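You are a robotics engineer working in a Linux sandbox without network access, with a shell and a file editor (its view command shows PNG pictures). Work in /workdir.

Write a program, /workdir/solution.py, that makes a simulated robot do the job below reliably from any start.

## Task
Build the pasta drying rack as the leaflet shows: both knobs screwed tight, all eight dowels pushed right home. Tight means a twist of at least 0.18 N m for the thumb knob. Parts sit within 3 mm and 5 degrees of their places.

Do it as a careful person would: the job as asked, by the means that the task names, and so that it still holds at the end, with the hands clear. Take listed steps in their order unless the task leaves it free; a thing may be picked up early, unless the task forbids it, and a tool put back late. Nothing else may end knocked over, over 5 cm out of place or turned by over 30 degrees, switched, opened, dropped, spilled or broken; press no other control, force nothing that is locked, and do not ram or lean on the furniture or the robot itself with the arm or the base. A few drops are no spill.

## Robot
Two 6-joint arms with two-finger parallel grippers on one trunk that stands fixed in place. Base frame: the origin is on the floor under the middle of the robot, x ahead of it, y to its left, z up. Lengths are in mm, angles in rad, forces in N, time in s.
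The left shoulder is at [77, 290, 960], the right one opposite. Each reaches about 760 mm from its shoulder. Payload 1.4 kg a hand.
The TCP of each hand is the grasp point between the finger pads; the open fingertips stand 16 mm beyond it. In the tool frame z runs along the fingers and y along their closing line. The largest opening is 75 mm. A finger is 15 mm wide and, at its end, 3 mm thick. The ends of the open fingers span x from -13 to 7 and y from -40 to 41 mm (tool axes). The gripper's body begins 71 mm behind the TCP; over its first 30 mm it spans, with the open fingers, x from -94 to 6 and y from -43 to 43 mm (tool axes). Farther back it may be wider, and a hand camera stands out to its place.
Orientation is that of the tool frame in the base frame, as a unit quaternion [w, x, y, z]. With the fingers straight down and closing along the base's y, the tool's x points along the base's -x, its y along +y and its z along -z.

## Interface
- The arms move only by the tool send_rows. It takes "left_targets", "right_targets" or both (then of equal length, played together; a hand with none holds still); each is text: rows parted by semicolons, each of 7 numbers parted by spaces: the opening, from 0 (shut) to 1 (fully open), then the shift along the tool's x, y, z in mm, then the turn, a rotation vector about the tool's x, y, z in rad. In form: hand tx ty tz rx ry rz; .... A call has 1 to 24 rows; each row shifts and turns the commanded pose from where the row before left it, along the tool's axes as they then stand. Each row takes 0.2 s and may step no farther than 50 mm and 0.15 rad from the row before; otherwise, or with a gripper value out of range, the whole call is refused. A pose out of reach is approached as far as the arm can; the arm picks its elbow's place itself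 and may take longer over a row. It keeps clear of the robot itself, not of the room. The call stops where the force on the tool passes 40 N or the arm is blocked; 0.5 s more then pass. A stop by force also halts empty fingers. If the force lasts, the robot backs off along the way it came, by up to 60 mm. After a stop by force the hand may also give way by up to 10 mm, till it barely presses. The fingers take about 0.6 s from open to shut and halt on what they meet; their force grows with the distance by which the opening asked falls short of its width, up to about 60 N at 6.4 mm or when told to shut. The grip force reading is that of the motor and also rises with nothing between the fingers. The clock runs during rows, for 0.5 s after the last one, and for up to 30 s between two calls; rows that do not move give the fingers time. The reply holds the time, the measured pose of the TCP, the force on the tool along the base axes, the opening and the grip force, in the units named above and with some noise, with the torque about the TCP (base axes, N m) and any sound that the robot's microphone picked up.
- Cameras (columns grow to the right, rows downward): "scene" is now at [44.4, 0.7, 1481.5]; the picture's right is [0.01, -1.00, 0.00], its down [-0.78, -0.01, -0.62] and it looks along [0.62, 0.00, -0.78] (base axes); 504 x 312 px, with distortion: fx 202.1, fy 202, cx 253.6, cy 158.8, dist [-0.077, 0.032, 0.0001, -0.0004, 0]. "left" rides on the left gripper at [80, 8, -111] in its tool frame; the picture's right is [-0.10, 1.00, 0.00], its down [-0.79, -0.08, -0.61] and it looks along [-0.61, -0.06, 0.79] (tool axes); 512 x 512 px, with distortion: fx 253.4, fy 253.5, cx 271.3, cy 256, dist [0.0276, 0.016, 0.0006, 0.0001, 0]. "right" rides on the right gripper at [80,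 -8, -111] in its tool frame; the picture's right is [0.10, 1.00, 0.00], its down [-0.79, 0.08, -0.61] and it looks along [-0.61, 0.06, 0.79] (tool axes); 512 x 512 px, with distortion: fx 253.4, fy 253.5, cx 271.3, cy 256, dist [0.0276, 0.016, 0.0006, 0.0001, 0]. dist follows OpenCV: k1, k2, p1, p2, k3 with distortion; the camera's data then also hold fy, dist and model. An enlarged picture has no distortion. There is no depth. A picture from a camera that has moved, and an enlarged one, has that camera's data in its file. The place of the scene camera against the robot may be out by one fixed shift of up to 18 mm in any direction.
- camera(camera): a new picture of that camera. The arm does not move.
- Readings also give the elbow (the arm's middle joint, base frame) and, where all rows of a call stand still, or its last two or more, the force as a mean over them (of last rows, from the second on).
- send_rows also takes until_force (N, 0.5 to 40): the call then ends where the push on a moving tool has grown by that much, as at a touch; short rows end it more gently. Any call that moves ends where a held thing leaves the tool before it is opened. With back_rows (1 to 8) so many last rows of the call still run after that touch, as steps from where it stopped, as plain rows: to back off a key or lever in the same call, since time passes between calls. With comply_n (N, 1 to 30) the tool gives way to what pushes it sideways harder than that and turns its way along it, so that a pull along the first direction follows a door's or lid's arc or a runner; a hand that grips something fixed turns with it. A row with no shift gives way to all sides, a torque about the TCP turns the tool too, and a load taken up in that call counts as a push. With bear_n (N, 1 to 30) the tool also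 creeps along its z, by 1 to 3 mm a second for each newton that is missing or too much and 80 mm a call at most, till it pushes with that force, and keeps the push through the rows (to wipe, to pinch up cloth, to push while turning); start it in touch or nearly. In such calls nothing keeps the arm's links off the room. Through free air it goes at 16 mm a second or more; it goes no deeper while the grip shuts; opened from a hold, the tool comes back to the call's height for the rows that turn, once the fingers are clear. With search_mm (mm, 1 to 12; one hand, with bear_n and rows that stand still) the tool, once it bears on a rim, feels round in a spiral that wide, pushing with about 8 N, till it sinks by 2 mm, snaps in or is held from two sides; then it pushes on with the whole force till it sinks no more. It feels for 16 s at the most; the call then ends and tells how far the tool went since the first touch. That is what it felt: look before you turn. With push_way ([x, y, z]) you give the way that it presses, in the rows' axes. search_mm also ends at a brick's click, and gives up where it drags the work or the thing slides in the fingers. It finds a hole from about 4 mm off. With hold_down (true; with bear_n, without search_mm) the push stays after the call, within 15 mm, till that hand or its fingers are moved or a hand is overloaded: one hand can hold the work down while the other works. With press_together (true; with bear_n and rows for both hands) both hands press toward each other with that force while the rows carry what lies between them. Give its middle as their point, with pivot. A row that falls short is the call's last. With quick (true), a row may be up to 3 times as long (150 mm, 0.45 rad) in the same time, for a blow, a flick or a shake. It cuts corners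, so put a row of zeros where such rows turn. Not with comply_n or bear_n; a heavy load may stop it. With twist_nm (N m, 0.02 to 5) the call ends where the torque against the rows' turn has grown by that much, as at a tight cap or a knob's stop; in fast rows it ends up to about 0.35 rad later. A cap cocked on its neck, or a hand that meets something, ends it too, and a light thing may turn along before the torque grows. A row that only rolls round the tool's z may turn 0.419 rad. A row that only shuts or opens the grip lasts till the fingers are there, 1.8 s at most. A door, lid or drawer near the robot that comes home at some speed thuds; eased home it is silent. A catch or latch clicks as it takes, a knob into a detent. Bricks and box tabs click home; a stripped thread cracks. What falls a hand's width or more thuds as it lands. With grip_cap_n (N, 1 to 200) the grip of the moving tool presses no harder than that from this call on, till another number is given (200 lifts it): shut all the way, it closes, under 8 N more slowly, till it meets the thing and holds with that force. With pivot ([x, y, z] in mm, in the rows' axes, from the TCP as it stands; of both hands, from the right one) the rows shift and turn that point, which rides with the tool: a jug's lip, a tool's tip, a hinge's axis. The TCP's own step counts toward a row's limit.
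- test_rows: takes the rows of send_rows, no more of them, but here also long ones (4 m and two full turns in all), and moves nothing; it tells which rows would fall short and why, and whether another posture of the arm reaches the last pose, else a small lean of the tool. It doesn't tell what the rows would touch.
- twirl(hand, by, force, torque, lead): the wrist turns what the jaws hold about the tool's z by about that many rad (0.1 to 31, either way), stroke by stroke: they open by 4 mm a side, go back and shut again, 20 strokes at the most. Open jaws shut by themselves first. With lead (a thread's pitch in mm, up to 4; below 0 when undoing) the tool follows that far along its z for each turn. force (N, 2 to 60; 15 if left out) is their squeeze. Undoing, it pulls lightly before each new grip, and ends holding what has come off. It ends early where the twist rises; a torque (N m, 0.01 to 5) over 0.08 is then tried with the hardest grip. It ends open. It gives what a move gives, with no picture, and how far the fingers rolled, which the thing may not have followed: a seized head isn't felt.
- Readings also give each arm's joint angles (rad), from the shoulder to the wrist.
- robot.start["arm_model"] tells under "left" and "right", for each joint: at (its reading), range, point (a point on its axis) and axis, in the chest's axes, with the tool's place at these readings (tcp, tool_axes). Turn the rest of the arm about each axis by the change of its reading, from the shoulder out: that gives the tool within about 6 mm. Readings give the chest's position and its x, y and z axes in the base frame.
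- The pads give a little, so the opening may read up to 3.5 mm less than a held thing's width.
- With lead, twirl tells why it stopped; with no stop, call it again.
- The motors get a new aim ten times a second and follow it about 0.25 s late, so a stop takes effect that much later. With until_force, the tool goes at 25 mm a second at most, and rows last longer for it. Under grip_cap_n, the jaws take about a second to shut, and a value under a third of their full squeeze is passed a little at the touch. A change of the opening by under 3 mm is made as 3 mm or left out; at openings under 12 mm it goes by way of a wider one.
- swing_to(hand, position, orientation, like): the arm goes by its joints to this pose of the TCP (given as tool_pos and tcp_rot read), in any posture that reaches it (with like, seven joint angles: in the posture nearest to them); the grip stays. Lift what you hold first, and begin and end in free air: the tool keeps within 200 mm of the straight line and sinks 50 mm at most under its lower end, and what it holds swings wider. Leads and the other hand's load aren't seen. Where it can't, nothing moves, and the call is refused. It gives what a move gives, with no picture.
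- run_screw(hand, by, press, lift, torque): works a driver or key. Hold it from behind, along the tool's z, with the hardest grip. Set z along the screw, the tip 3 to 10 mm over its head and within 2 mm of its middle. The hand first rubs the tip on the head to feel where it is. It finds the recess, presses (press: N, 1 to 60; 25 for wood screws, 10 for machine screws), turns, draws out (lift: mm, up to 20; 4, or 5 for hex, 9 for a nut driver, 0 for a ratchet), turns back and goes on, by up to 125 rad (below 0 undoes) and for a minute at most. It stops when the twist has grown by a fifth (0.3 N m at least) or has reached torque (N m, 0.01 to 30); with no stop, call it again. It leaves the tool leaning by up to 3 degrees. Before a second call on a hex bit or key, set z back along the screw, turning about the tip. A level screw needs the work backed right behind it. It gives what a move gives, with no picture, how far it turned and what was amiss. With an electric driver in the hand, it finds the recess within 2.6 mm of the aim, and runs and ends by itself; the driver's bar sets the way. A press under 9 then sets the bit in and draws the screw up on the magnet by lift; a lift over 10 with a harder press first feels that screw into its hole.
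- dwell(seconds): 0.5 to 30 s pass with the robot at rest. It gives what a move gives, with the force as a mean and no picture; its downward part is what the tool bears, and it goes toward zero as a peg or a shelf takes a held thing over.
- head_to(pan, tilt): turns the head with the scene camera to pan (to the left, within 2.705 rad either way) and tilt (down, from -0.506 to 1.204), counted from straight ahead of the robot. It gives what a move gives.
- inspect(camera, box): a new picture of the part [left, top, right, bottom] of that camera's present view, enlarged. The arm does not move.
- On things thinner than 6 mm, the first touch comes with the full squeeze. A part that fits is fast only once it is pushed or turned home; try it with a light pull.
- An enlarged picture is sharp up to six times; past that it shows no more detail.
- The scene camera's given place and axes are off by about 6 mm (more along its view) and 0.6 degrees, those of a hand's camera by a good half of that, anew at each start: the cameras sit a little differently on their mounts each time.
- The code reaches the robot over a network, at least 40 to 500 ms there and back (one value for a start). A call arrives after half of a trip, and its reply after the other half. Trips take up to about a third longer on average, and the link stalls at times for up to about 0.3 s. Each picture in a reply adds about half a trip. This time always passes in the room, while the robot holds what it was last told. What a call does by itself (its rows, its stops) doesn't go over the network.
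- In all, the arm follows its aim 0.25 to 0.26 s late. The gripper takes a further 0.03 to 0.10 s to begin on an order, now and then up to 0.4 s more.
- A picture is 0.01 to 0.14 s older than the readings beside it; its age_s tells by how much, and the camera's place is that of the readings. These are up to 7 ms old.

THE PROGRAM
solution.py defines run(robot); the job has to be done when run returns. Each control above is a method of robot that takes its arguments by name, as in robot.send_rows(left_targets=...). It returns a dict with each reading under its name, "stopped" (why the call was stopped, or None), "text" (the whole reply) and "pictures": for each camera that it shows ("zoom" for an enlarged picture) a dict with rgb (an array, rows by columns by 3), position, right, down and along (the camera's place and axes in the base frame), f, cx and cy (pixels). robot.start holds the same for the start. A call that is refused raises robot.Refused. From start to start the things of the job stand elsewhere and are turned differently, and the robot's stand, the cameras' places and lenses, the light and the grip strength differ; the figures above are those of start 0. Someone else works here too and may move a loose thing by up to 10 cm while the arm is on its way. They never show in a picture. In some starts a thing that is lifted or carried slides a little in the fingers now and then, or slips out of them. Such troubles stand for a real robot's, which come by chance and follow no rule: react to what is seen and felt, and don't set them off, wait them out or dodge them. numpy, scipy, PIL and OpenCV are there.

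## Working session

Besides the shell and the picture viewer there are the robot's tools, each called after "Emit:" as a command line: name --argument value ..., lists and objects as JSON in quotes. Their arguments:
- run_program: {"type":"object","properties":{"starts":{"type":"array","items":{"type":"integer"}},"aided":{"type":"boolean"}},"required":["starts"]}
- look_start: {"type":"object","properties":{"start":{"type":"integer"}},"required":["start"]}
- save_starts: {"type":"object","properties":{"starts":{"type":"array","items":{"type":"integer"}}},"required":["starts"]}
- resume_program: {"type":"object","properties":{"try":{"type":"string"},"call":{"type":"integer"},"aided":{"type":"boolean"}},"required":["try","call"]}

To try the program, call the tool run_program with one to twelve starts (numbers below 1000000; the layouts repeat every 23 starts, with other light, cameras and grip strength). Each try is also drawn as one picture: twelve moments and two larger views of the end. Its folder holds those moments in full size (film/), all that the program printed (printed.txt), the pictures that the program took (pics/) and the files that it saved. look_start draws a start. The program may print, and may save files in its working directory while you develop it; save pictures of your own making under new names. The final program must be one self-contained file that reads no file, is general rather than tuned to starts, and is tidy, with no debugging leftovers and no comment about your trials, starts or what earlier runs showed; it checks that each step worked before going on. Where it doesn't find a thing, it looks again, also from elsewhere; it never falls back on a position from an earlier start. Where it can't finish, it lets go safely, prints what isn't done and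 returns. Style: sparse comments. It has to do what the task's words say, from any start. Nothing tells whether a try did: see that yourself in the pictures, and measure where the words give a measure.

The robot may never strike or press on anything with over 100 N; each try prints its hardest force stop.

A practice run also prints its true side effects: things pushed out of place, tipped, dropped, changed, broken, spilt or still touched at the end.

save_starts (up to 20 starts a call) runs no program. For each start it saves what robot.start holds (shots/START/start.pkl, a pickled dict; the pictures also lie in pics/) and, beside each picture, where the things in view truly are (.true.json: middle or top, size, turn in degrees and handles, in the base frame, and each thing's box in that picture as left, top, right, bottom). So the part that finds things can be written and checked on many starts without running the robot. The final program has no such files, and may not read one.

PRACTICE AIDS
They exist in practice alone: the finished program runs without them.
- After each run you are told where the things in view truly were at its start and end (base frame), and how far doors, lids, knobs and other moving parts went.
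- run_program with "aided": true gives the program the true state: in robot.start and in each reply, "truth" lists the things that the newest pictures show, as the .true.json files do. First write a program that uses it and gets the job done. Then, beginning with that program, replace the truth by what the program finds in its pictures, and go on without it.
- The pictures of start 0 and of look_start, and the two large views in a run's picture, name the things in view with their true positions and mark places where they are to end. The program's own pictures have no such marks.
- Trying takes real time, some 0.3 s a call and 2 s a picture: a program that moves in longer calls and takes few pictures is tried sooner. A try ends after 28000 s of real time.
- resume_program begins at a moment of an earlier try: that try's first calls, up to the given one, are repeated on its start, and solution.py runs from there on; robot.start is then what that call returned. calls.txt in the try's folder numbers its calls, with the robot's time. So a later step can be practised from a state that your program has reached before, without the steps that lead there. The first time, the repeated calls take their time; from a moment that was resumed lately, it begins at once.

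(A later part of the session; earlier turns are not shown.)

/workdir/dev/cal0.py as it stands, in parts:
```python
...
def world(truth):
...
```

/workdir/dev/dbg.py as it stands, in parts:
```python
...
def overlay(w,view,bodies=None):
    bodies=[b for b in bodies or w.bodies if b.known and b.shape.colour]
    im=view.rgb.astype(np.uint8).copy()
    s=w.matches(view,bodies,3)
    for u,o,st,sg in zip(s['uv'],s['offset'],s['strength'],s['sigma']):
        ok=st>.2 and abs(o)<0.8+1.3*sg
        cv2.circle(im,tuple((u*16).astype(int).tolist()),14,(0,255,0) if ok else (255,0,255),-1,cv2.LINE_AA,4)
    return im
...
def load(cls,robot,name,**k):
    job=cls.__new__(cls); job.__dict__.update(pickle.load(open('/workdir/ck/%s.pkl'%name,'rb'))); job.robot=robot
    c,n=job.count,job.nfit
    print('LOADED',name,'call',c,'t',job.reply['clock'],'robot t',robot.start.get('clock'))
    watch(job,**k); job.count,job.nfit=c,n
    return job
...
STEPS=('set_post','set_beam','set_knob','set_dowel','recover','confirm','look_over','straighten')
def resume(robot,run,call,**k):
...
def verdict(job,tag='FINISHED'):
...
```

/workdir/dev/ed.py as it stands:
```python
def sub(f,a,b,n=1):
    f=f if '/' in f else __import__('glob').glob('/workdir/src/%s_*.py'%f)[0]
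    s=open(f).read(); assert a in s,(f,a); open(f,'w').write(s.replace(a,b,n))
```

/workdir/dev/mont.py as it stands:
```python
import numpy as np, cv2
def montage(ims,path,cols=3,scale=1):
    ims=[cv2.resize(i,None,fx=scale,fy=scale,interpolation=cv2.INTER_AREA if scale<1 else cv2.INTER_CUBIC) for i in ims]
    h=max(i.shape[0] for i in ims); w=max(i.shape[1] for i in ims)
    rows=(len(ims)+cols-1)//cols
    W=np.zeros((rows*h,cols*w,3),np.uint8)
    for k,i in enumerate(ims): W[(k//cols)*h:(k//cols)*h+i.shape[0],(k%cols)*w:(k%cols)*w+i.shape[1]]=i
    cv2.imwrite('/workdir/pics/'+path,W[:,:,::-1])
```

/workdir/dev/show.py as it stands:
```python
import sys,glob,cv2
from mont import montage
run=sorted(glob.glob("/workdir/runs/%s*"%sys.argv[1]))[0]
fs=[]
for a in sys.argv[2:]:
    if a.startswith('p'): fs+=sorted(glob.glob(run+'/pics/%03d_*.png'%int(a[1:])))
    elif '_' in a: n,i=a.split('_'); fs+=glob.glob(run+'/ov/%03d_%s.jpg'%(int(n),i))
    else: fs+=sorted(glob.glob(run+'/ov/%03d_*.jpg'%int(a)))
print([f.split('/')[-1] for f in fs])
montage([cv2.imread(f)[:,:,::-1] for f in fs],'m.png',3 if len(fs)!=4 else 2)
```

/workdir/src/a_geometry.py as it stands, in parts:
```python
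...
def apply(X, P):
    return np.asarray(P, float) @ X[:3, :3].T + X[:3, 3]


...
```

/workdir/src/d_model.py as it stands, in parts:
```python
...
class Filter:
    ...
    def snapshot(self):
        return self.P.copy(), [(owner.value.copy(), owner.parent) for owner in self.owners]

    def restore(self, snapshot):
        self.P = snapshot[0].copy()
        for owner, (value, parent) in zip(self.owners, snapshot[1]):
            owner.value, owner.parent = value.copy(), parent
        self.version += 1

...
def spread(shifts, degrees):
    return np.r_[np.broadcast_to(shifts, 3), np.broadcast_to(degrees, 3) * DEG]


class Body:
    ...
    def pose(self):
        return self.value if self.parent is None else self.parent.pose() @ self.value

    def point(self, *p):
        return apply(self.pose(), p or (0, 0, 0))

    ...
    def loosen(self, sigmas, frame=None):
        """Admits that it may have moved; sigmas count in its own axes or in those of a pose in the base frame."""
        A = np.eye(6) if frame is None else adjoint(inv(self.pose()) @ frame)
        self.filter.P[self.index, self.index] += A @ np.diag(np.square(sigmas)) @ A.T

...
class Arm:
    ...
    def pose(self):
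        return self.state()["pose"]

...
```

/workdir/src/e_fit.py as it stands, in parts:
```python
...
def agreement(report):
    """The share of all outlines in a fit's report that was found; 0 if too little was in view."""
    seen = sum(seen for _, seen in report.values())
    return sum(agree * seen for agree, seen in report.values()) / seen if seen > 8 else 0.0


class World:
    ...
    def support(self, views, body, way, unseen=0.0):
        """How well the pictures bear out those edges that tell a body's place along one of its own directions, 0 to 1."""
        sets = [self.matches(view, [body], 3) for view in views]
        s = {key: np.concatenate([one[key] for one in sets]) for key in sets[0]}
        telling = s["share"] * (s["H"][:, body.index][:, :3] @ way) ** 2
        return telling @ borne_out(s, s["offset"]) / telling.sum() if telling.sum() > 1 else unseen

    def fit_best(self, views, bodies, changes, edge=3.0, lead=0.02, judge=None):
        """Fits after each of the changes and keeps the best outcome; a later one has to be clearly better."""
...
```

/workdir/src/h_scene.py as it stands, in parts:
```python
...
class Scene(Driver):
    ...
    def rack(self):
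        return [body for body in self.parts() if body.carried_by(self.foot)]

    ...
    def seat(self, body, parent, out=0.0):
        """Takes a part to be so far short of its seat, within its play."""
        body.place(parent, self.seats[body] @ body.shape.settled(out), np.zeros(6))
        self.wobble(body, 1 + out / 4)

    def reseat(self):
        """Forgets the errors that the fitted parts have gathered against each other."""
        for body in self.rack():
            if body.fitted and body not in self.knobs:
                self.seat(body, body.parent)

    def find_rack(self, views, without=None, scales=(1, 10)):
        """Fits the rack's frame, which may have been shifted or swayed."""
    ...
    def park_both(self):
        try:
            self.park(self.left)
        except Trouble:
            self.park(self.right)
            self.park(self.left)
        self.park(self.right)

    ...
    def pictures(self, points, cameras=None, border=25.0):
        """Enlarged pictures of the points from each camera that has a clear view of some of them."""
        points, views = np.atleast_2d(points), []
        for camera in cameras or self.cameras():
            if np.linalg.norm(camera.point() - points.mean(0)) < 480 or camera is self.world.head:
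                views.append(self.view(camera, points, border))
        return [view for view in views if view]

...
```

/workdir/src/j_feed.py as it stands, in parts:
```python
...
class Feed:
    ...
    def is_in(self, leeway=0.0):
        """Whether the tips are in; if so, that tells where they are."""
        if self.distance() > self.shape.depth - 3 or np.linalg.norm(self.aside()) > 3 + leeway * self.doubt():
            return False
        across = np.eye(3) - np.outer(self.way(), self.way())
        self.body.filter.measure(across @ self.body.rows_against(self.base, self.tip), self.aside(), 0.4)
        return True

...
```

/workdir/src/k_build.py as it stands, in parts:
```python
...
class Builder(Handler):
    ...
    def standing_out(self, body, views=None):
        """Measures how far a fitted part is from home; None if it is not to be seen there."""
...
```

```bash
cd /workdir; awk '/STEP set_dowel \[21.0, 1\] call 787/{on=1} on' runs/067_start466/log.txt | grep -v "stand off\|\] F0" | cut -c1-170 | head -75
```

```text
STEP set_dowel [21.0, 1] call 787 t 983 real 10
   plan left dowel [286.81 150.83 754.02] [ 4.58 -0.   12.96] [ 0.09  0.   -1.  ] 9
  fit528 [790] l2+s5 t=993 (0.3s) s=2.2 bo:0.93/63 fo:0.90/181 be:0.95/17 po:0.97/122 do:0.79/175 do:1.00/5 do:0.79/2 do:0.78/4
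  fit529 [790] l2+s5 t=993 (0.6s) s=2.5 bo:0.91/62 fo:0.91/179 be:0.95/17 po:0.96/122 do:0.84/159 do:1.00/5 do:0.83/2 do:0.34/4
  fit530 [790] l2+s5 t=993 (0.3s) s=2.8 bo:0.92/63 fo:0.92/178 be:0.95/17 po:0.97/122 do:0.85/178 do:1.00/5 do:0.79/2 do:0.55/4
  fit531 [790] l2+s5 t=993 (0.3s) s=2.5 bo:0.93/63 fo:0.92/178 be:0.95/17 po:0.97/122 do:0.96/176 do:1.00/5 do:0.83/2 do:0.55/4
  fit532 [798] s5+l1 t=1004 (0.2s) s=1.0 fo:0.87/110 be:0.97/68 po:1.00/53 po:0.92/20 kn:0.93/27
  fit533 [798] s5+l1 t=1004 (0.2s) s=2.0 fo:0.98/110 be:0.97/67 po:1.00/52 po:0.92/20 kn:0.93/27
  fit534 [798] s5+l1 t=1004 (0.2s) s=1.8 fo:0.99/111 be:0.97/67 po:1.00/52 po:0.92/20 kn:0.93/27
  fit535 [798] s5+l1 t=1004 (0.1s) s=1.2 do:0.93/70
  fit536 [798] s5+l1 t=1004 (0.1s) s=0.5 do:0.98/73
  fit537 [798] s5+l1 t=1004 (0.1s) s=0.2 do:0.97/73
   look dist 48.2 aside [-0.3 -0.  -2.8] doubt 0.58 in hand [ 5.2 -0.   9.9] [  -1.6 -171.9  -30.1]
  fit538 [801] s5+l1+l3 t=1004 (0.3s) s=1.1 fo:0.99/121 be:0.99/85 po:1.00/53 po:0.91/46 kn:0.87/27
  fit539 [801] s5+l1+l3 t=1004 (0.3s) s=1.1 fo:0.99/121 be:0.99/85 po:0.99/53 po:0.91/46 kn:0.87/27
  fit540 [801] s5+l1+l3 t=1004 (0.3s) s=1.0 fo:0.99/121 be:0.99/85 po:0.99/52 po:0.91/46 kn:0.87/27
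  fit541 [801] s5+l1+l3 t=1004 (0.1s) s=0.5 do:0.99/99
  fit542 [801] s5+l1+l3 t=1004 (0.1s) s=0.3 do:0.99/99
   look dist 48.2 aside [-0.1 -0.  -2.7] doubt 0.35 in hand [ 5.2 -0.1  9.6] [  -1.6 -171.7  -30.1]
  fit543 [812] s5+l1+l3 t=1014 (0.3s) s=1.5 fo:0.97/137 be:0.93/162 po:0.99/65 po:0.91/79 kn:0.92/44
  fit544 [812] s5+l1+l3 t=1014 (0.3s) s=1.4 fo:0.96/137 be:0.93/162 po:0.99/65 po:0.92/80 kn:0.92/44
  fit545 [812] s5+l1+l3 t=1014 (0.3s) s=1.4 fo:0.97/137 be:0.94/162 po:0.99/65 po:0.92/80 kn:0.92/44
  fit546 [812] s5+l1+l3 t=1014 (0.1s) s=1.3 do:0.96/102
  fit547 [812] s5+l1+l3 t=1014 (0.1s) s=1.0 do:0.96/101
   look dist 26.6 aside [-0.4  0.   0.4] doubt 0.28 in hand [ 5.2 -0.1  9.4] [  -1.4 -171.6  -30.1]
  fit548 [827] s5+l1+l4 t=1025 (0.3s) s=5.7 fo:0.84/141 be:0.92/194 po:0.99/67 po:0.85/108 kn:0.95/41
  fit549 [827] s5+l1+l4 t=1025 (0.3s) s=2.7 fo:0.92/141 be:0.93/194 po:1.00/67 po:0.87/106 kn:0.95/41
  fit550 [827] s5+l1+l4 t=1025 (0.3s) s=2.0 fo:0.92/141 be:0.93/195 po:1.00/67 po:0.86/106 kn:0.95/41
  fit551 [827] s5+l1+l4 t=1025 (0.1s) s=1.3 do:0.94/104
  fit552 [827] s5+l1+l4 t=1025 (0.1s) s=1.0 do:0.98/99
   look dist 18.4 aside [-0.5  0.   0.1] doubt 0.28 in hand [ 5.2 -0.   9.4] [  -1.3 -171.5  -30.1]
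  fit553 [846] s5+l1+l4 t=1040 (0.3s) s=5.2 fo:0.95/146 be:0.81/221 po:0.99/69 po:0.88/104 kn:0.96/41
  fit554 [846] s5+l1+l4 t=1040 (0.3s) s=2.1 fo:0.90/145 be:0.91/223 po:0.99/69 po:0.87/107 kn:0.95/43
  fit555 [846] s5+l1+l4 t=1040 (0.3s) s=1.4 fo:0.90/145 be:0.92/222 po:0.99/69 po:0.87/107 kn:0.95/43
  fit556 [846] s5+l1+l4 t=1040 (0.1s) s=1.0 do:0.91/89
  fit557 [846] s5+l1+l4 t=1040 (0.1s) s=0.7 do:0.98/88
   look dist 8.3 aside [ 1.1 -0.  -3. ] doubt 2.70 in hand [ 5.2 -0.  10.8] [  -0.4 -174.8  -30.6]
  fit558 [865] s5+l1+l4 t=1056 (0.3s) s=1.1 fo:0.92/138 be:0.90/198 po:1.00/65 po:0.89/109 kn:0.96/38
  fit559 [865] s5+l1+l4 t=1056 (0.3s) s=0.7 fo:0.92/138 be:0.90/199 po:1.00/65 po:0.88/109 kn:0.97/38
  fit560 [865] s5+l1+l4 t=1056 (0.3s) s=0.7 fo:0.92/139 be:0.90/199 po:1.00/65 po:0.89/109 kn:0.97/38
  fit561 [865] s5+l1+l4 t=1056 (0.1s) s=0.3 do:0.97/92
  fit562 [865] s5+l1+l4 t=1056 (0.1s) s=0.2 do:1.00/92
   look dist 12.8 aside [ 1.2 -0.  -3.3] doubt 2.27 in hand [ 5.2  0.  10.8] [  -0.3 -175.1  -30.7]
  fit563 [884] s5+l1+l4 t=1070 (0.3s) s=0.9 fo:0.91/135 be:0.92/198 po:0.99/65 po:0.89/108 kn:0.97/38
  fit564 [884] s5+l1+l4 t=1070 (0.3s) s=0.6 fo:0.93/135 be:0.91/197 po:0.99/65 po:0.89/108 kn:0.95/37
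  fit565 [884] s5+l1+l4 t=1070 (0.3s) s=0.6 fo:0.91/135 be:0.92/197 po:0.99/65 po:0.89/108 kn:0.95/37
  fit566 [884] s5+l1+l4 t=1070 (0.1s) s=0.2 do:0.98/92
  fit567 [884] s5+l1+l4 t=1070 (0.1s) s=0.2 do:0.98/93
   look dist 13.7 aside [ 1.2 -0.  -3.5] doubt 2.02 in hand [ 5.2  0.  10.7] [  -0.3 -175.2  -30.7]
  fit568 [903] s5+l1+l4 t=1085 (0.4s) s=1.0 fo:0.87/138 be:0.90/194 po:0.99/66 po:0.88/107 kn:0.94/38
  fit569 [903] s5+l1+l4 t=1085 (0.3s) s=0.8 fo:0.87/138 be:0.90/194 po:0.99/66 po:0.86/106 kn:0.94/38
  fit570 [903] s5+l1+l4 t=1085 (0.4s) s=1.6 fo:0.90/139 be:0.92/194 po:0.99/66 po:0.89/108 kn:0.95/38
  fit571 [903] s5+l1+l4 t=1085 (0.1s) s=0.2 do:0.99/92
  fit572 [903] s5+l1+l4 t=1085 (0.1s) s=0.2 do:0.97/93
   look dist 13.6 aside [ 0.7 -0.  -3.6] doubt 1.85 in hand [ 5.2  0.  10.6] [  -0.3 -175.4  -30.7]
  fit573 [922] s5+l1+l4 t=1101 (0.3s) s=0.8 fo:0.91/135 be:0.92/192 po:0.99/65 po:0.90/106 kn:0.94/37
  fit574 [922] s5+l1+l4 t=1101 (0.3s) s=0.8 fo:0.92/136 be:0.92/193 po:0.99/65 po:0.91/106 kn:0.94/37
  fit575 [922] s5+l1+l4 t=1101 (0.3s) s=0.8 fo:0.91/136 be:0.92/193 po:0.99/65 po:0.91/106 kn:0.94/37
  fit576 [922] s5+l1+l4 t=1101 (0.1s) s=0.1 do:0.98/93
  fit577 [922] s5+l1+l4 t=1101 (0.1s) s=0.1 do:0.98/93
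   look dist 14.3 aside [ 0.8 -0.  -3.8] doubt 1.72 in hand [ 5.2  0.1 10.6] [  -0.3 -175.4  -30.7]
  fit578 [944] s5+l1+l4 t=1118 (0.3s) s=5.4 fo:0.83/130 be:0.93/186 po:0.99/63 po:0.82/74 kn:0.93/34
  fit579 [944] s5+l1+l4 t=1118 (0.3s) s=2.7 fo:0.97/130 be:0.94/186 po:0.99/63 po:0.84/71 kn:0.93/34
  fit580 [944] s5+l1+l4 t=1118 (0.3s) s=1.7 fo:0.97/130 be:0.93/186 po:0.99/63 po:0.84/71 kn:0.93/34
  fit581 [944] s5+l1+l4 t=1118 (0.1s) s=0.2 do:0.99/95
  fit582 [944] s5+l1+l4 t=1118 (0.1s) s=0.2 do:1.00/95
   look dist 17.9 aside [ 0.7  0.  -3.4] doubt 1.62 in hand [ 5.2  0.1 10.5] [  -0.3 -175.5  -30.7]
  fit583 [964] s5+l1+l4 t=1134 (0.3s) s=4.9 fo:0.93/134 be:0.82/202 po:1.00/64 po:0.89/98 kn:0.96/37
  fit584 [964] s5+l1+l4 t=1134 (0.3s) s=2.0 fo:0.93/133 be:0.92/206 po:0.99/64 po:0.90/104 kn:0.96/37
  fit585 [964] s5+l1+l4 t=1134 (0.3s) s=1.2 fo:0.92/133 be:0.92/207 po:0.99/64 po:0.90/104 kn:0.96/37
  fit586 [964] s5+l1+l4 t=1134 (0.1s) s=0.1 do:0.97/91
  fit587 [964] s5+l1+l4 t=1134 (0.1s) s=0.1 do:0.99/93
   look dist 11.2 aside [ 0.9  0.  -3.7] doubt 1.54 in hand [ 5.2  0.1 10.5] [  -0.3 -175.6  -30.7]
  fit588 [984] s5+l1+l4 t=1150 (0.3s) s=1.0 fo:0.91/136 be:0.90/197 po:1.00/65 po:0.89/107 kn:0.99/37
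  fit589 [984] s5+l1+l4 t=1150 (0.3s) s=0.7 fo:0.90/136 be:0.91/197 po:1.00/65 po:0.87/107 kn:0.99/37
```

```bash
cd /workdir; awk '/STEP set_dowel \[21.0, 1\] call 1026/{on=1} /STEP set_dowel \[-63.0, 1\]/{on=0} on' runs/067_start466/log.txt | grep -v "stand off\|^  fit" | sed 's/ trim.*//' | cut -c1-130 | awk '/F0 out/{ if ($4>17) next } {print}' | head -150
```

```text
STEP set_dowel [21.0, 1] call 1026 t 1176 real 170
   plan left dowel [268.27 480.45 986.75] [ 4.92 -5.31  9.15] [ 0.03  0.5  -0.87] 7
   look dist 51.0 aside [-2.1  0.   7.2] doubt 0.64 in hand [ 5.2 -0.   9.5] [  -1.9 -168.2  -45. ]
   look dist 51.0 aside [-2.1  0.1  7.2] doubt 0.39 in hand [ 5.2 -0.   9.4] [  -1.9 -168.2  -45. ]
   look dist 27.6 aside [-1.   0.  -1.8] doubt 0.31 in hand [ 5.2 -0.   9.3] [  -1.9 -168.3  -45. ]
  [1051] F0 out 15.6 dist 18.7 aside [-0.1  0.   1.1] ang [-0.6 -0.1 -0.2]
  [1052] F0 out 13.6 dist 17.2 aside [-0.3  0.   0.6] ang [-0.6 -0.  -0.3]
  [1053] F0 out 11.6 dist 16.9 aside [-0.3  0.   0.7] ang [-1.  -0.1 -0.4]
  [1054] F0 out 9.6 dist 16.1 aside [-0.3  0.   0.4] ang [-1.1  0.  -0.6]
  [1055] F0 out 14.6 dist 17.2 aside [-0.4  0.   0.5] ang [-1.1  0.  -0.6]
   look dist 18.4 aside [-0.8  0.   0.6] doubt 0.37 in hand [ 5.2 -0.1 13.6] [  -0.6 -171.4  -45.9]
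  [1071] F0 out 17.0 dist 21.0 aside [-0.6  0.  -0.4] ang [-0.2  0.1 -0.4]
  [1072] F0 out 15.0 dist 20.2 aside [-0.9  0.  -0.8] ang [-0.2  0.1 -0.4]
  [1073] F0 out 13.0 dist 19.8 aside [-1.   0.  -0.2] ang [-0.4  0.  -0.5]
   look dist 19.4 aside [-2.7  0.  -0.1] doubt 0.32 in hand [ 5.2 -0.1 13.8] [  -0.5 -171.6  -46. ]
  [1091] F0 out 16.6 dist 19.7 aside [ 0.6 -0.   0.1] ang [-0.4 -0.2 -0.1]
  [1092] F0 out 14.6 dist 16.9 aside [ 1.  -0.  -0.2] ang [-0.4 -0.1  0.1]
  [1093] F0 out 12.6 dist 16.0 aside [ 0.6 -0.  -0.1] ang [-0.3 -0.2  0. ]
  [1094] F0 out 10.6 dist 13.6 aside [ 1.1 -0.  -0.3] ang [-0.4 -0.3 -0.1]
  [1095] F0 out 12.1 dist 14.0 aside [ 0.6 -0.  -0.4] ang [-0.4 -0.3 -0.1]
   look dist 10.9 aside [-0.1  0.   0.1] doubt 0.43 in hand [ 5.3 -0.1 13.8] [  -0.5 -171.7  -46. ]
  [1099] F0 out 9.1 dist 11.1 aside [ 0.8 -0.   0. ] ang [-0.6 -0.1  0. ]
  [1100] F0 out 6.1 dist 10.0 aside [ 1.1 -0.   0.2] ang [-0.5 -0.1 -0.1]
  [1101] F0 out 3.1 dist 7.7 aside [ 1.2 -0.   0.1] ang [-0.7  0.1 -0.1]
  [1102] F0 out 0.1 dist 5.8 aside [ 0.9 -0.   0.1] ang [-1.   0.1 -0.3]
  [1103] F0 out -2.9 dist 4.6 aside [ 1.  -0.   0.2] ang [-1.2  0.2 -0.6]
  [1104] F0.5 out 2.6 dist 5.2 aside [ 1.2 -0.  -0.3] ang [-0.9  0.2 -0.6]
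  [1105] F0 out 3.7 dist 4.6 aside [ 1.6 -0.   0. ] ang [-0.8  0.1 -0.3]
   look dist 7.5 aside [ 0.1 -0.   0. ] doubt 0.44 in hand [ 5.3 -0.1 13.8] [  -0.5 -171.8  -46. ]
  [1109] F0.5 out 4.5 dist 7.4 aside [ 0.6 -0.   0.4] ang [-0.2 -0.1 -0.6]
  [1111] F0 out 1.5 dist 6.4 aside [ 0.5 -0.   0.5] ang [-0.6  0.  -0.8]
  [1112] F0 out -1.5 dist 5.4 aside [ 0.9 -0.   0.1] ang [-1.  -0.2 -0.9]
  [1113] F0.5 out 3.4 dist 5.7 aside [ 0.7 -0.   0.2] ang [-1.   0.  -0.8]
  [1114] F0 out 4.2 dist 6.6 aside [-0.  -0.   0.3] ang [-0.8  0.1 -0.8]
   look dist 6.3 aside [-0.1 -0.   0.1] doubt 0.43 in hand [ 5.3 -0.2 13.8] [  -0.5 -171.8  -46. ]
  [1118] F0.5 out 3.3 dist 5.9 aside [ 1.1 -0.   0.6] ang [-0.5  0.2 -0.4]
  [1120] F0 out 0.3 dist 5.6 aside [ 1.  -0.   0.7] ang [-0.8 -0.2 -0.8]
  [1121] F0 out -2.7 dist 5.1 aside [ 0.7 -0.   0.3] ang [-1.  -0.  -0.9]
  [1122] F0.5 out 3.1 dist 5.1 aside [ 0.7 -0.   0.2] ang [-0.8  0.2 -0.7]
  [1123] F0 out 3.6 dist 6.0 aside [ 0.2 -0.   0.5] ang [-0.8  0.3 -0.9]
   look dist 5.5 aside [-0.  -0.   0.1] doubt 0.43 in hand [ 5.3 -0.2 13.8] [  -0.4 -171.9  -46. ]
  [1127] F0.5 out 2.5 dist 5.4 aside [ 0.6 -0.   0.3] ang [-0.5  0.2 -0.7]
  [1129] F0 out -0.5 dist 4.8 aside [ 0.7 -0.   0.4] ang [-0.7 -0.1 -0.7]
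  [1130] F0 out -3.5 dist 4.3 aside [ 0.8 -0.   0.4] ang [-0.9 -0.4 -0.8]
  [1131] F0.5 out 2.3 dist 4.0 aside [ 1.  -0.   0.2] ang [-0.6  0.1 -0.5]
  [1132] F0 out 2.5 dist 4.5 aside [ 0.5 -0.   0.3] ang [-0.7  0.1 -0.8]
   look dist 4.8 aside [ 0.  -0.   0.1] doubt 0.43 in hand [ 5.3 -0.2 13.8] [  -0.4 -171.9  -46.1]
STEP confirm [] call 1137 t 1276 real 264
   standing out dowel 4.16 0.81 1.0
   look dist 4.3 aside [ 1.5 -0.  -4. ] doubt 3.27 in hand [ 5.6  0.1 16.7] [ -2.4 170.9  46. ]
  [1150] F0 out 1.2 dist 3.1 aside [ 1.8 -0.  -1.7] ang [ 0.2 -0.4  0.3]
  [1151] F0 out -1.8 dist 1.3 aside [ 2.  -0.  -1.7] ang [-0.3 -0.3  0.1]
  [1152] F0 out -4.8 dist 0.3 aside [ 2.  -0.  -1.5] ang [-0.8 -0.5 -0.1]
  [1153] F0 out -7.8 dist -1.0 aside [ 2.1 -0.  -1.6] ang [-1.1 -0.5 -0.4]
  [1154] F0.5 out -3.0 dist -0.6 aside [ 2.  -0.  -1.6] ang [-1.  -0.5 -0.3]
  [1155] F0 out -2.1 dist 0.3 aside [ 1.4 -0.  -1.5] ang [-1.  -0.2 -0.3]
   look dist 3.4 aside [ 0.6  0.  -0.8] doubt 2.86 in hand [ 5.7  0.  17.2] [ -2.2 171.1  46.1]
  [1159] F0.5 out 0.4 dist 3.0 aside [ 1.4 -0.   0.4] ang [-0.4 -0.4 -0.3]
  [1161] F0 out -2.6 dist 2.7 aside [ 1.1 -0.   0.6] ang [-0.6 -0.4 -0.4]
  [1162] F0 out -5.6 dist 1.5 aside [ 1.5 -0.   0.7] ang [-0.7 -0.3 -0.6]
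  [1163] F0.5 out -0.5 dist 1.7 aside [ 1.5 -0.   0.4] ang [-0.6 -0.3 -0.1]
  [1164] F0 out 0.2 dist 2.5 aside [ 0.8 -0.   0.2] ang [-0.5 -0.1 -0.2]
   look dist 2.3 aside [ 0.4 -0.   0.3] doubt 0.53 in hand [ 5.8 -0.  17.9] [ -2.  171.3  46.3]
  [1168] F0.5 out -0.7 dist 2.6 aside [ 1.  -0.   0.8] ang [-0.3 -0.  -0.3]
  [1170] F0 out -3.7 dist 1.6 aside [ 1.  -0.   0.8] ang [-0.5 -0.3 -0.4]
  [1171] F0 out -6.7 dist 1.0 aside [ 0.9 -0.   0.4] ang [-0.5 -0.3 -0.6]
  [1172] F0.5 out -1.0 dist 1.0 aside [ 1.  -0.   0.4] ang [-0.6 -0.4 -0.5]
  [1173] F0 out -0.5 dist 2.0 aside [ 0.7 -0.   0.6] ang [-0.5 -0.2 -0.5]
   look dist 1.5 aside [ 0.1 -0.   0.4] doubt 0.46 in hand [ 5.8 -0.1 18. ] [ -1.9 171.1  46.2]
   standing out dowel 1.05 0.82 1.0
STEP set_dowel [-21.0, 1] call 1180 t 1316 real 309
   plan left dowel [450.06 387.21 767.4 ] [ 1.65 -0.    7.01] [ 0.26  0.   -0.97] 9
   look dist 49.2 aside [-2.2  0.  -1.9] doubt 0.46 in hand [ 2.7 -0.   6.1] [  -3.5 -162.9  -28.5]
   look dist 49.2 aside [-2.2  0.  -1.7] doubt 0.27 in hand [ 2.7 -0.   6. ] [  -3.5 -162.8  -28.5]
   look dist 26.6 aside [ 0.3 -0.   0.3] doubt 0.24 in hand [ 2.8 -0.   5.8] [  -3.5 -162.7  -28.5]
  [1214] F0 out 15.2 dist 17.8 aside [-0.1 -0.  -0.6] ang [-0.4  0.2  0.1]
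  [1215] F0 out 13.2 dist 16.6 aside [-0.1  0.   0.3] ang [-0.6  0.1 -0.1]
  [1216] F0 out 11.2 dist 15.8 aside [ 0.5 -0.   0.2] ang [-0.9 -0.  -0.2]
  [1217] F0 out 9.2 dist 14.7 aside [ 0.1 -0.  -0.1] ang [-0.9  0.  -0.4]
  [1218] F0 out 13.2 dist 15.3 aside [-0.  -0.  -0.1] ang [-1.   0.1 -0.4]
   look dist 19.7 aside [-0.8  0.   0.4] doubt 0.24 in hand [ 2.9 -0.   5.7] [  -3.5 -162.6  -28.5]
  [1235] F0 out 16.6 dist 19.1 aside [ 1.1 -0.   0.1] ang [-0.  -0.2 -0.2]
  [1236] F0 out 14.6 dist 18.0 aside [ 1.1 -0.   0.1] ang [-0.2 -0.  -0.4]
  [1237] F0 out 12.6 dist 14.1 aside [ 1.  -0.   0.1] ang [-0.1  0.2 -0.1]
  [1238] F0 out 12.6 dist 14.3 aside [ 0.8 -0.  -0. ] ang [-0.1  0.2 -0.1]
   look dist 9.5 aside [ 0.3 -0.  -0.6] doubt 0.39 in hand [2.9 0.  5.6] [  -3.5 -162.5  -28.5]
  [1242] F0 out 9.6 dist 7.6 aside [ 0.6 -0.   0. ] ang [-0.   0.   0.2]
  [1243] F0 out 6.6 dist 7.4 aside [ 0.6 -0.   0.2] ang [-0.1 -0.1 -0.1]
  [1244] F0 out 3.6 dist 5.5 aside [ 1.  -0.  -0.2] ang [ 0.1 -0.2 -0.4]
  [1245] F0 out 0.6 dist 2.6 aside [ 0.7 -0.  -0.5] ang [ 0.1 -0.1 -0.3]
  [1246] F0 out -2.4 dist 0.4 aside [ 1.1 -0.  -0.3] ang [ 0.1 -0.1 -0.1]
  [1247] F0 out -5.4 dist -0.5 aside [ 1.1 -0.  -0.1] ang [-0.2 -0.  -0.2]
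  [1248] F0.5 out -2.5 dist -0.9 aside [ 1.  -0.  -0.5] ang [ 0.1  0.  -0.1]
  [1249] F0 out -2.4 dist 0.3 aside [ 0.3 -0.  -0.4] ang [-0.  -0.  -0.4]
   look dist 0.7 aside [ 0.2  0.  -0.5] doubt 0.42 in hand [3.  0.  5.6] [  -3.5 -162.4  -28.5]
STEP confirm [] call 1254 t 1388 real 370
   standing out dowel 18.52 0.74 1.0
ALONG dowel 36 support 0.20 -> 0.20 moved [-0.1 -0.   0.1] 1.4s
   look dist 20.3 aside [ 0.1 -0.   0.2] doubt 0.27 in hand [ 2.9 -0.   0.2] [  -4.3 -160.   -27.8]
  [1266] F0 out 16.1 dist 18.5 aside [ 0.6 -0.   0.2] ang [ 0.1  0.  -0.3]
  [1267] F0 out 13.1 dist 16.7 aside [ 0.3 -0.  -0.2] ang [-0.2 -0.1 -0.2]
  [1268] F0 out 10.1 dist 15.5 aside [ 0.3 -0.  -0.4] ang [-0.3 -0.  -0.3]
  [1269] F0 out 7.1 dist 14.2 aside [ 0.3 -0.  -0.3] ang [-0.8 -0.2 -0.3]
  [1270] F0.5 out 12.2 dist 14.5 aside [ 0.4 -0.  -0.5] ang [-0.7 -0.1 -0.2]
  [1271] F0 out 13.0 dist 15.0 aside [ 0.4 -0.   0.1] ang [-0.5  0.1  0. ]
ALONG dowel 36 support 0.15 -> 0.15 moved [-0.  0.  0.] 1.4s
   look dist 20.2 aside [-0.4  0.   0.1] doubt 0.26 in hand [ 2.9 -0.   0.2] [  -4.2 -160.2  -27.8]
   at press_home:180 < confirm:135 < step:89 call 1274
TROUBLE Trouble('the dowel would not go home')
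STEP recover [False] call 1274 t 1404 real 393
ALONG dowel 99 support 0.74 -> 0.74 moved [0. 0. 0.] 0.0s
STEP set_dowel [-21.0, 1] call 1294 t 1415 real 407
   plan left dowel [267.84 478.29 998.32] [ 2.71 -0.5   0.9 ] [ 0.3   0.47 -0.83] 7
ALONG dowel 36 support 0.04 -> 0.99 moved [19.4  0.  -0.1] 0.9s
   look dist 28.2 aside [-1.3 -0.  -4. ] doubt 0.51 in hand [-15.6  -0.    6.1] [  -6.2 -157.5  -41.8]
   look dist 28.2 aside [-0.7 -0.  -4.2] doubt 0.27 in hand [-15.7  -0.1   5.8] [  -6.1 -157.8  -41.8]
   look dist 26.9 aside [-0.9  0.   0.6] doubt 0.24 in hand [-15.7  -0.    5.8] [  -6.  -157.8  -41.9]
  [1318] F0 out 15.2 dist 17.1 aside [ 0.5 -0.  -0.3] ang [-0.2 -0.2 -0.1]
  [1319] F0 out 13.2 dist 15.2 aside [ 1.3 -0.  -0.2] ang [-0.2 -0.3 -0.2]
  [1320] F0 out 11.2 dist 12.8 aside [ 0.5 -0.   0.3] ang [-0.3 -0.4 -0.1]
  [1321] F0 out 11.3 dist 12.4 aside [ 0.5 -0.   0.1] ang [-0.2 -0.3 -0.1]
   look dist 12.1 aside [-0.  -0.  -0.5] doubt 0.41 in hand [-15.7  -0.    5.7] [  -6.  -157.8  -41.9]
  [1325] F0 out 8.3 dist 10.3 aside [ 0.9 -0.  -0. ] ang [-0.1 -0.3 -0.1]
  [1326] F0 out 5.3 dist 6.9 aside [ 0.8 -0.   0.5] ang [-0.1 -0.3 -0.1]
  [1327] F0 out 2.3 dist 3.2 aside [ 0.8 -0.   0.3] ang [-0.1 -0.4 -0. ]
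  [1328] F0 out -0.7 dist -0.1 aside [ 0.5 -0.   0.3] ang [-0.3 -0.2 -0.3]
  [1329] F0.5 out -2.1 dist -1.4 aside [ 0.7 -0.  -0.2] ang [-0.1 -0.2 -0.3]
  [1330] F0 out -2.9 dist -1.0 aside [ 0.6 -0.  -0.2] ang [-0.2 -0.1 -0.3]
   look dist 0.7 aside [-0.2  0.  -0.4] doubt 0.46 in hand [-15.6  -0.1   5.8] [  -6.  -157.8  -41.9]
STEP confirm [] call 1335 t 1454 real 441
   standing out dowel 0.28 0.93 1.0
```

```bash
cd /workdir; awk '/STEP confirm \[\] call 1254/{on=1} on' runs/067_start466/log.txt | head -24 | cut -c1-170
```

```text
STEP confirm [] call 1254 t 1388 real 370
   stand off 0 [ 0.  0. -5. -9.  0.  0.  0. -5. -9.  0.]
  fit742 [1256] l1+s5 t=1388 (0.3s) s=4.2 fo:0.86/134 be:0.93/270 po:0.88/65 po:0.89/69 kn:0.96/58 kn:0.96/33
  fit743 [1256] l1+s5 t=1388 (0.3s) s=1.8 fo:0.87/133 be:0.94/271 po:0.88/65 po:0.89/69 kn:0.96/58 kn:0.96/33
  fit744 [1256] l1+s5 t=1388 (0.1s) s=1.5 do:0.95/74
  fit745 [1256] l1+s5 t=1388 (0.1s) s=0.5 do:0.90/80
  fit746 [1256] l1+s5 t=1388 (0.1s) s=0.6 do:0.88/82
  fit747 [1256] l1+s5 t=1388 (0.1s) s=0.5 do:0.76/85
  fit748 [1256] l1+s5 t=1388 (0.1s) s=0.4 do:0.73/87
  fit749 [1256] l1+s5 t=1388 (0.1s) s=0.4 do:0.71/89
  fit750 [1256] l1+s5 t=1388 (0.1s) s=0.5 do:0.74/91
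   standing out dowel 18.52 0.74 1.0
   stand off 0 [ 0.  0. -3. -9.  0.  0.  0. -3. -9.  0.]
  fit751 [1259] l2+s5 t=1391 (0.4s) s=3.4 bo:0.98/66 fo:0.77/170 be:0.93/268 po:0.98/87 po:0.90/86 do:0.83/121 do:0.99/8 do:1.00/16 kn:0.97/64 kn:1.00/16
  fit752 [1259] l2+s5 t=1391 (0.4s) s=3.5 bo:0.98/66 fo:0.77/170 be:0.93/268 po:0.98/87 po:0.90/86 do:0.80/123 do:1.00/8 do:1.00/16 kn:0.95/64 kn:1.00/16
  fit753 [1259] l2+s5 t=1391 (0.4s) s=2.7 bo:0.99/66 fo:0.77/170 be:0.93/268 po:0.98/87 po:0.90/86 do:0.84/122 do:1.00/8 do:1.00/16 kn:0.95/64 kn:1.00/16
  fit754 [1259] l2+s5 t=1391 (0.4s) s=2.1 bo:0.99/66 fo:0.76/173 be:0.93/268 po:0.98/87 po:0.90/86 do:0.83/127 do:0.99/8 do:1.00/16 kn:0.95/64 kn:1.00/16
   stand off 0 [  0.   0.  -4. -10.   0.   0.   0.  -4. -10.   0.]
  fit755 [1265] s5+l1+l4 t=1396 (0.3s) s=1.2 fo:0.96/145 be:0.93/239 po:1.00/74 po:0.96/65 kn:0.97/64 kn:0.89/30
  fit756 [1265] s5+l1+l4 t=1396 (0.3s) s=1.2 fo:0.96/144 be:0.93/239 po:1.00/74 po:0.96/65 kn:0.97/64 kn:0.89/30
  fit757 [1265] s5+l1+l4 t=1396 (0.3s) s=1.2 fo:0.97/144 be:0.93/239 po:1.00/74 po:0.96/65 kn:0.96/64 kn:0.89/30
  fit758 [1265] s5+l1+l4 t=1396 (0.1s) s=2.0 do:0.74/103
  fit759 [1265] s5+l1+l4 t=1396 (0.1s) s=1.2 do:0.81/104
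  fit760 [1265] s5+l1+l4 t=1396 (0.1s) s=0.2 do:0.83/104
```

```bash
cd /workdir/dev; python3 show.py 067_start466 744 750
```

```text
['744_0.jpg', '744_1.jpg', '750_0.jpg', '750_1.jpg']
```

View /workdir/pics/m.png

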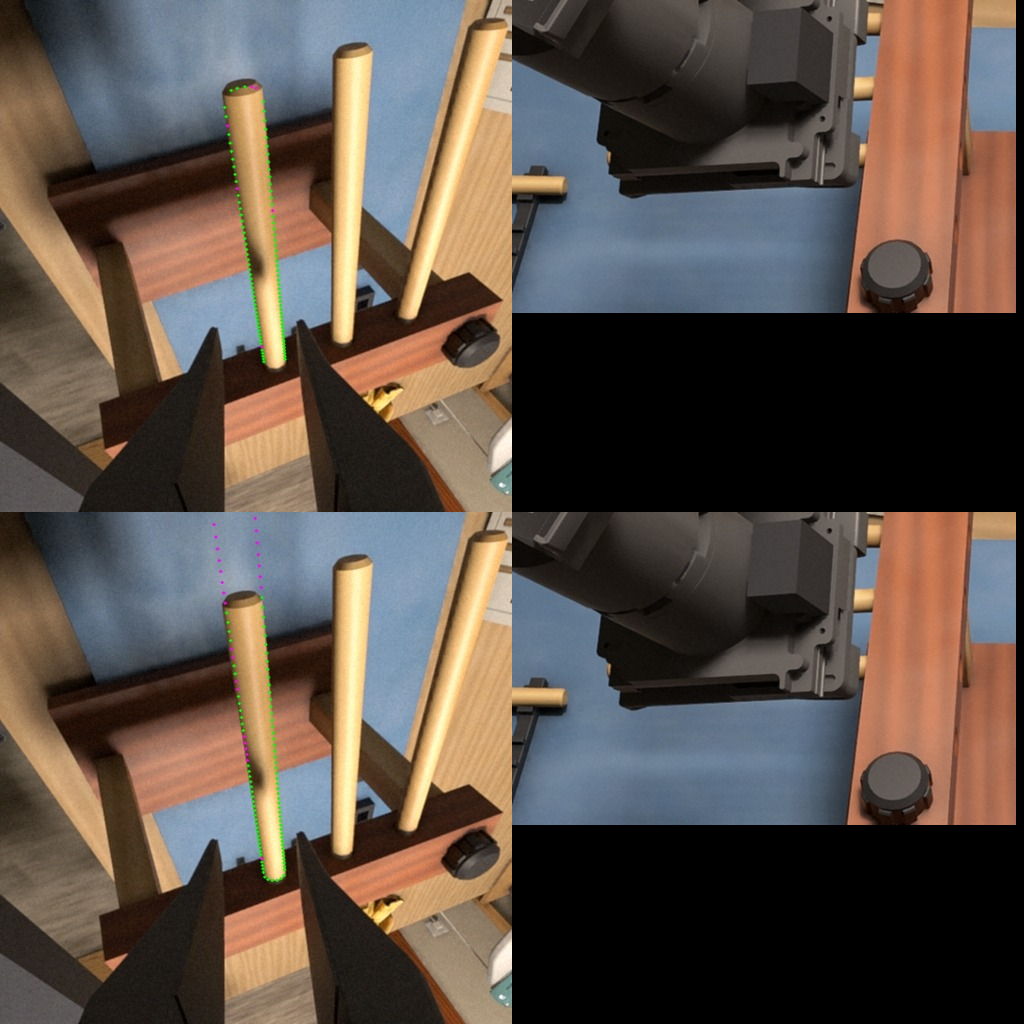

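```bash
cd /workdir; cat > /tmp/e.py <<'EOF'
from ed import sub
sub('e','merit = judge() if judge else','merit = judge(report) if judge else')
sub('k','''        agree = agreement(self.world.fit_best(views, [body], guesses, 0.12, judge=lambda: self.world.support(views, body, way)))
''','''        judge = lambda report: agreement(report) * self.world.support(views, body, way)
        agree = agreement(self.world.fit_best(views, [body], guesses, 0.12, judge=judge))
''')
sub('j','''            if self.is_in():
                return
            if abs''','''            if self.is_in(0.5 * attempt):
                return
            if abs''')
EOF
cd dev; python3 - < /tmp/e.py; cd ..; cat > solution.py <<'EOF'
import sys; sys.path.insert(0,'/workdir/dev')
from dbg import *
def run(robot):
    job=resume(robot,'067_start466',1732,fits=False)
    job.park_both(); job.reseat()
    self=job
    views = self.pictures(np.vstack([apply(body.pose(), body.shape.corners) for body in self.rack()]), [self.world.head], 15)
    for side in (1, -1):
        views += self.pictures([self.beam.point(x, side * y, 0) for x in (-110, 110) for y in (-25, 160)], [self.world.head], 10)
    self.find_rack(views, scales=(1, 10, 40))
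    d={k:v for k,v in job.__dict__.items() if k not in ('robot','call','feed','cpu')+STEPS}
    job.world.__dict__.pop('fit'); pickle.dump((d,views),open('/workdir/ck/look466.pkl','wb'))
    verdict(job)
EOF
```

```text
(no output)
```

Emit:
resume_program --try "067_start466" --call 1732 --aided true

```text
start 466: the program ran to its end; ended at 1840 s after 8 calls; force stops 0; side effects: none; picture: runs/068_start466/film.png
truly, at the start (base frame, mm): pasta rack foot middle [466.0, 126.0, 762.0], turned 106.0 degrees; pasta rack post middle [580.0, -44.0, 864.0], turned -91.0 degrees; pasta rack post middle [578.0, -124.0, 864.0], turned -91.0 degrees; pasta rack beam middle [469.0, 266.0, 767.0], turned 92.0 degrees; drying dowel middle [372.0, 390.0, 766.0], turned 179.0 degrees; drying dowel middle [412.0, 389.0, 766.0], turned 179.0 degrees; drying dowel middle [452.0, 389.0, 766.0], turned 179.0 degrees; drying dowel middle [492.0, 388.0, 766.0], turned 179.0 degrees; drying dowel middle [362.0, -210.0, 766.0], turned 179.0 degrees; drying dowel middle [402.0, -211.0, 766.0], turned 179.0 degrees; drying dowel middle [442.0, -211.0, 766.0], turned 179.0 degrees; drying dowel middle [482.0, -212.0, 766.0], turned 179.0 degrees; thumb knob middle [524.0, -63.0, 760.0], turned -65.0 degrees; thumb knob middle [341.0, -67.0, 760.0], turned 37.0 degrees; blue work board middle [482.0, 88.0, 754.0], turned -91.0 degrees
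truly, at the end (base frame, mm): pasta rack foot middle [408.0, 57.0, 762.0], turned 89.0 degrees; pasta rack post middle [507.0, 56.0, 866.0], turned -92.0 degrees; pasta rack post middle [308.0, 58.0, 866.0], turned -93.0 degrees; pasta rack beam middle [407.0, 56.0, 957.0], turned 89.0 degrees; drying dowel middle [471.0, 133.0, 954.0], turned 174.0 degrees; drying dowel middle [430.0, 136.0, 954.0], turned -2.0 degrees; drying dowel middle [387.0, 134.0, 955.0], turned 178.0 degrees; drying dowel middle [345.0, 134.0, 955.0], turned 175.0 degrees; drying dowel middle [470.0, -21.0, 955.0], turned 60.0 degrees; drying dowel middle [428.0, -21.0, 955.0], turned 73.0 degrees; drying dowel middle [386.0, -21.0, 955.0], turned 92.0 degrees; drying dowel middle [344.0, -20.0, 955.0], turned 92.0 degrees; thumb knob middle [308.0, 58.0, 980.0], turned 164.0 degrees; thumb knob middle [507.0, 56.0, 980.0], turned -169.0 degrees; yellow t-shirt middle [610.0, -497.0, 772.0], its own corners (two of the hem, then the upper outer ends) [[615.0, -576.0, 741.0], [606.0, -504.0, 741.0], [709.0, -448.0, 741.0], [534.0, -552.0, 741.0]], the middle of its top edge [633.0, -413.0, 745.0], 20% lying open; checked towel middle [625.0, 620.0, 764.0], its own corners [[522.0, 706.0, 745.0], [599.0, 626.0, 741.0], [743.0, 628.0, 741.0], [659.0, 512.0, 742.0]], 16% lying open
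LOADED call 1732 t 1829.7 robot t 1829.7
FINISHED truth lean [-1. -1.] knobs z [980.0, 980.0] side [0.2 1.1 0.1 0.1 0.8 0.8 0.8 0.8] out [ 1.  3.  1.  0. -1. -0.  0. -0.] z [-3. -3. -2. -2. -2. -2. -2. -2.]
```

```bash
cd /workdir/dev; cat > /tmp/t.py <<'EOF'
import sys; sys.path.insert(0,'/workdir/dev')
from dbg import *
d,views=pickle.load(open('/workdir/ck/look466.pkl','rb'))
job=Job.__new__(Job); job.__dict__.update(d); w=job.world
order=sorted(job.dowels,key=lambda d:(job.seats[d][1,3]<0,-job.seats[d][0,3]))
snap=w.filter.snapshot()
for sig in (1.2,3):
  for out in (0,1.5,3,4.5):
    r=[];s=[]
    for body in order:
        w.filter.restore(snap)
        job.seat(body,body.parent,out); body.loosen(spread(np.abs(body.shape.way)*sig,0))
        w.fit(views,[body])
        r.append(-(apply(inv(job.seats[body]) @ body.value, body.shape.pivot) - body.shape.pivot) @ body.shape.way); s.append(w.support(views,body,EX))
    print(sig,out,np.array(r).round(2),np.array(s).round(2))
w.filter.restore(snap)
for b in order: job.standing_out(b,views)
montage([overlay(w,views[1])],'m.png',1)
EOF
python3 /tmp/t.py
```

```text
1.2 0 [-0.38  1.36 -0.38 -0.09  0.24  0.45  0.38  0.42] [1. 1. 1. 1. 1. 1. 1. 1.]
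1.2 1.5 [0.06 1.77 0.03 0.32 0.55 0.67 0.58 0.65] [1. 1. 1. 1. 1. 1. 1. 1.]
1.2 3 [0.66 2.26 0.62 0.9  0.86 0.91 0.81 0.88] [1. 1. 1. 1. 1. 1. 1. 1.]
1.2 4.5 [1.43 2.91 1.39 1.63 1.21 1.2  1.1  1.16] [1.   1.   1.   0.96 1.   1.   1.   1.  ]
3 0 [-0.44  1.58 -0.43 -0.11  0.28  0.49  0.41  0.46] [1. 1. 1. 1. 1. 1. 1. 1.]
3 1.5 [-0.19  1.81 -0.19  0.14  0.41  0.6   0.52  0.57] [1. 1. 1. 1. 1. 1. 1. 1.]
3 3 [0.12 2.11 0.07 0.45 0.56 0.72 0.64 0.7 ] [1. 1. 1. 1. 1. 1. 1. 1.]
3 4.5 [0.53 2.49 0.51 0.83 0.75 0.88 0.79 0.86] [1. 1. 1. 1. 1. 1. 1. 1.]
   standing out dowel -0.38 1.0 1.0
   standing out dowel 1.35 1.0 1.0
   standing out dowel -0.45 0.99 1.0
   standing out dowel -0.15 0.95 1.0
   standing out dowel 0.23 1.0 1.0
   standing out dowel 0.43 0.89 1.0
   standing out dowel 0.36 0.99 1.0
   standing out dowel 0.4 1.0 1.0
```

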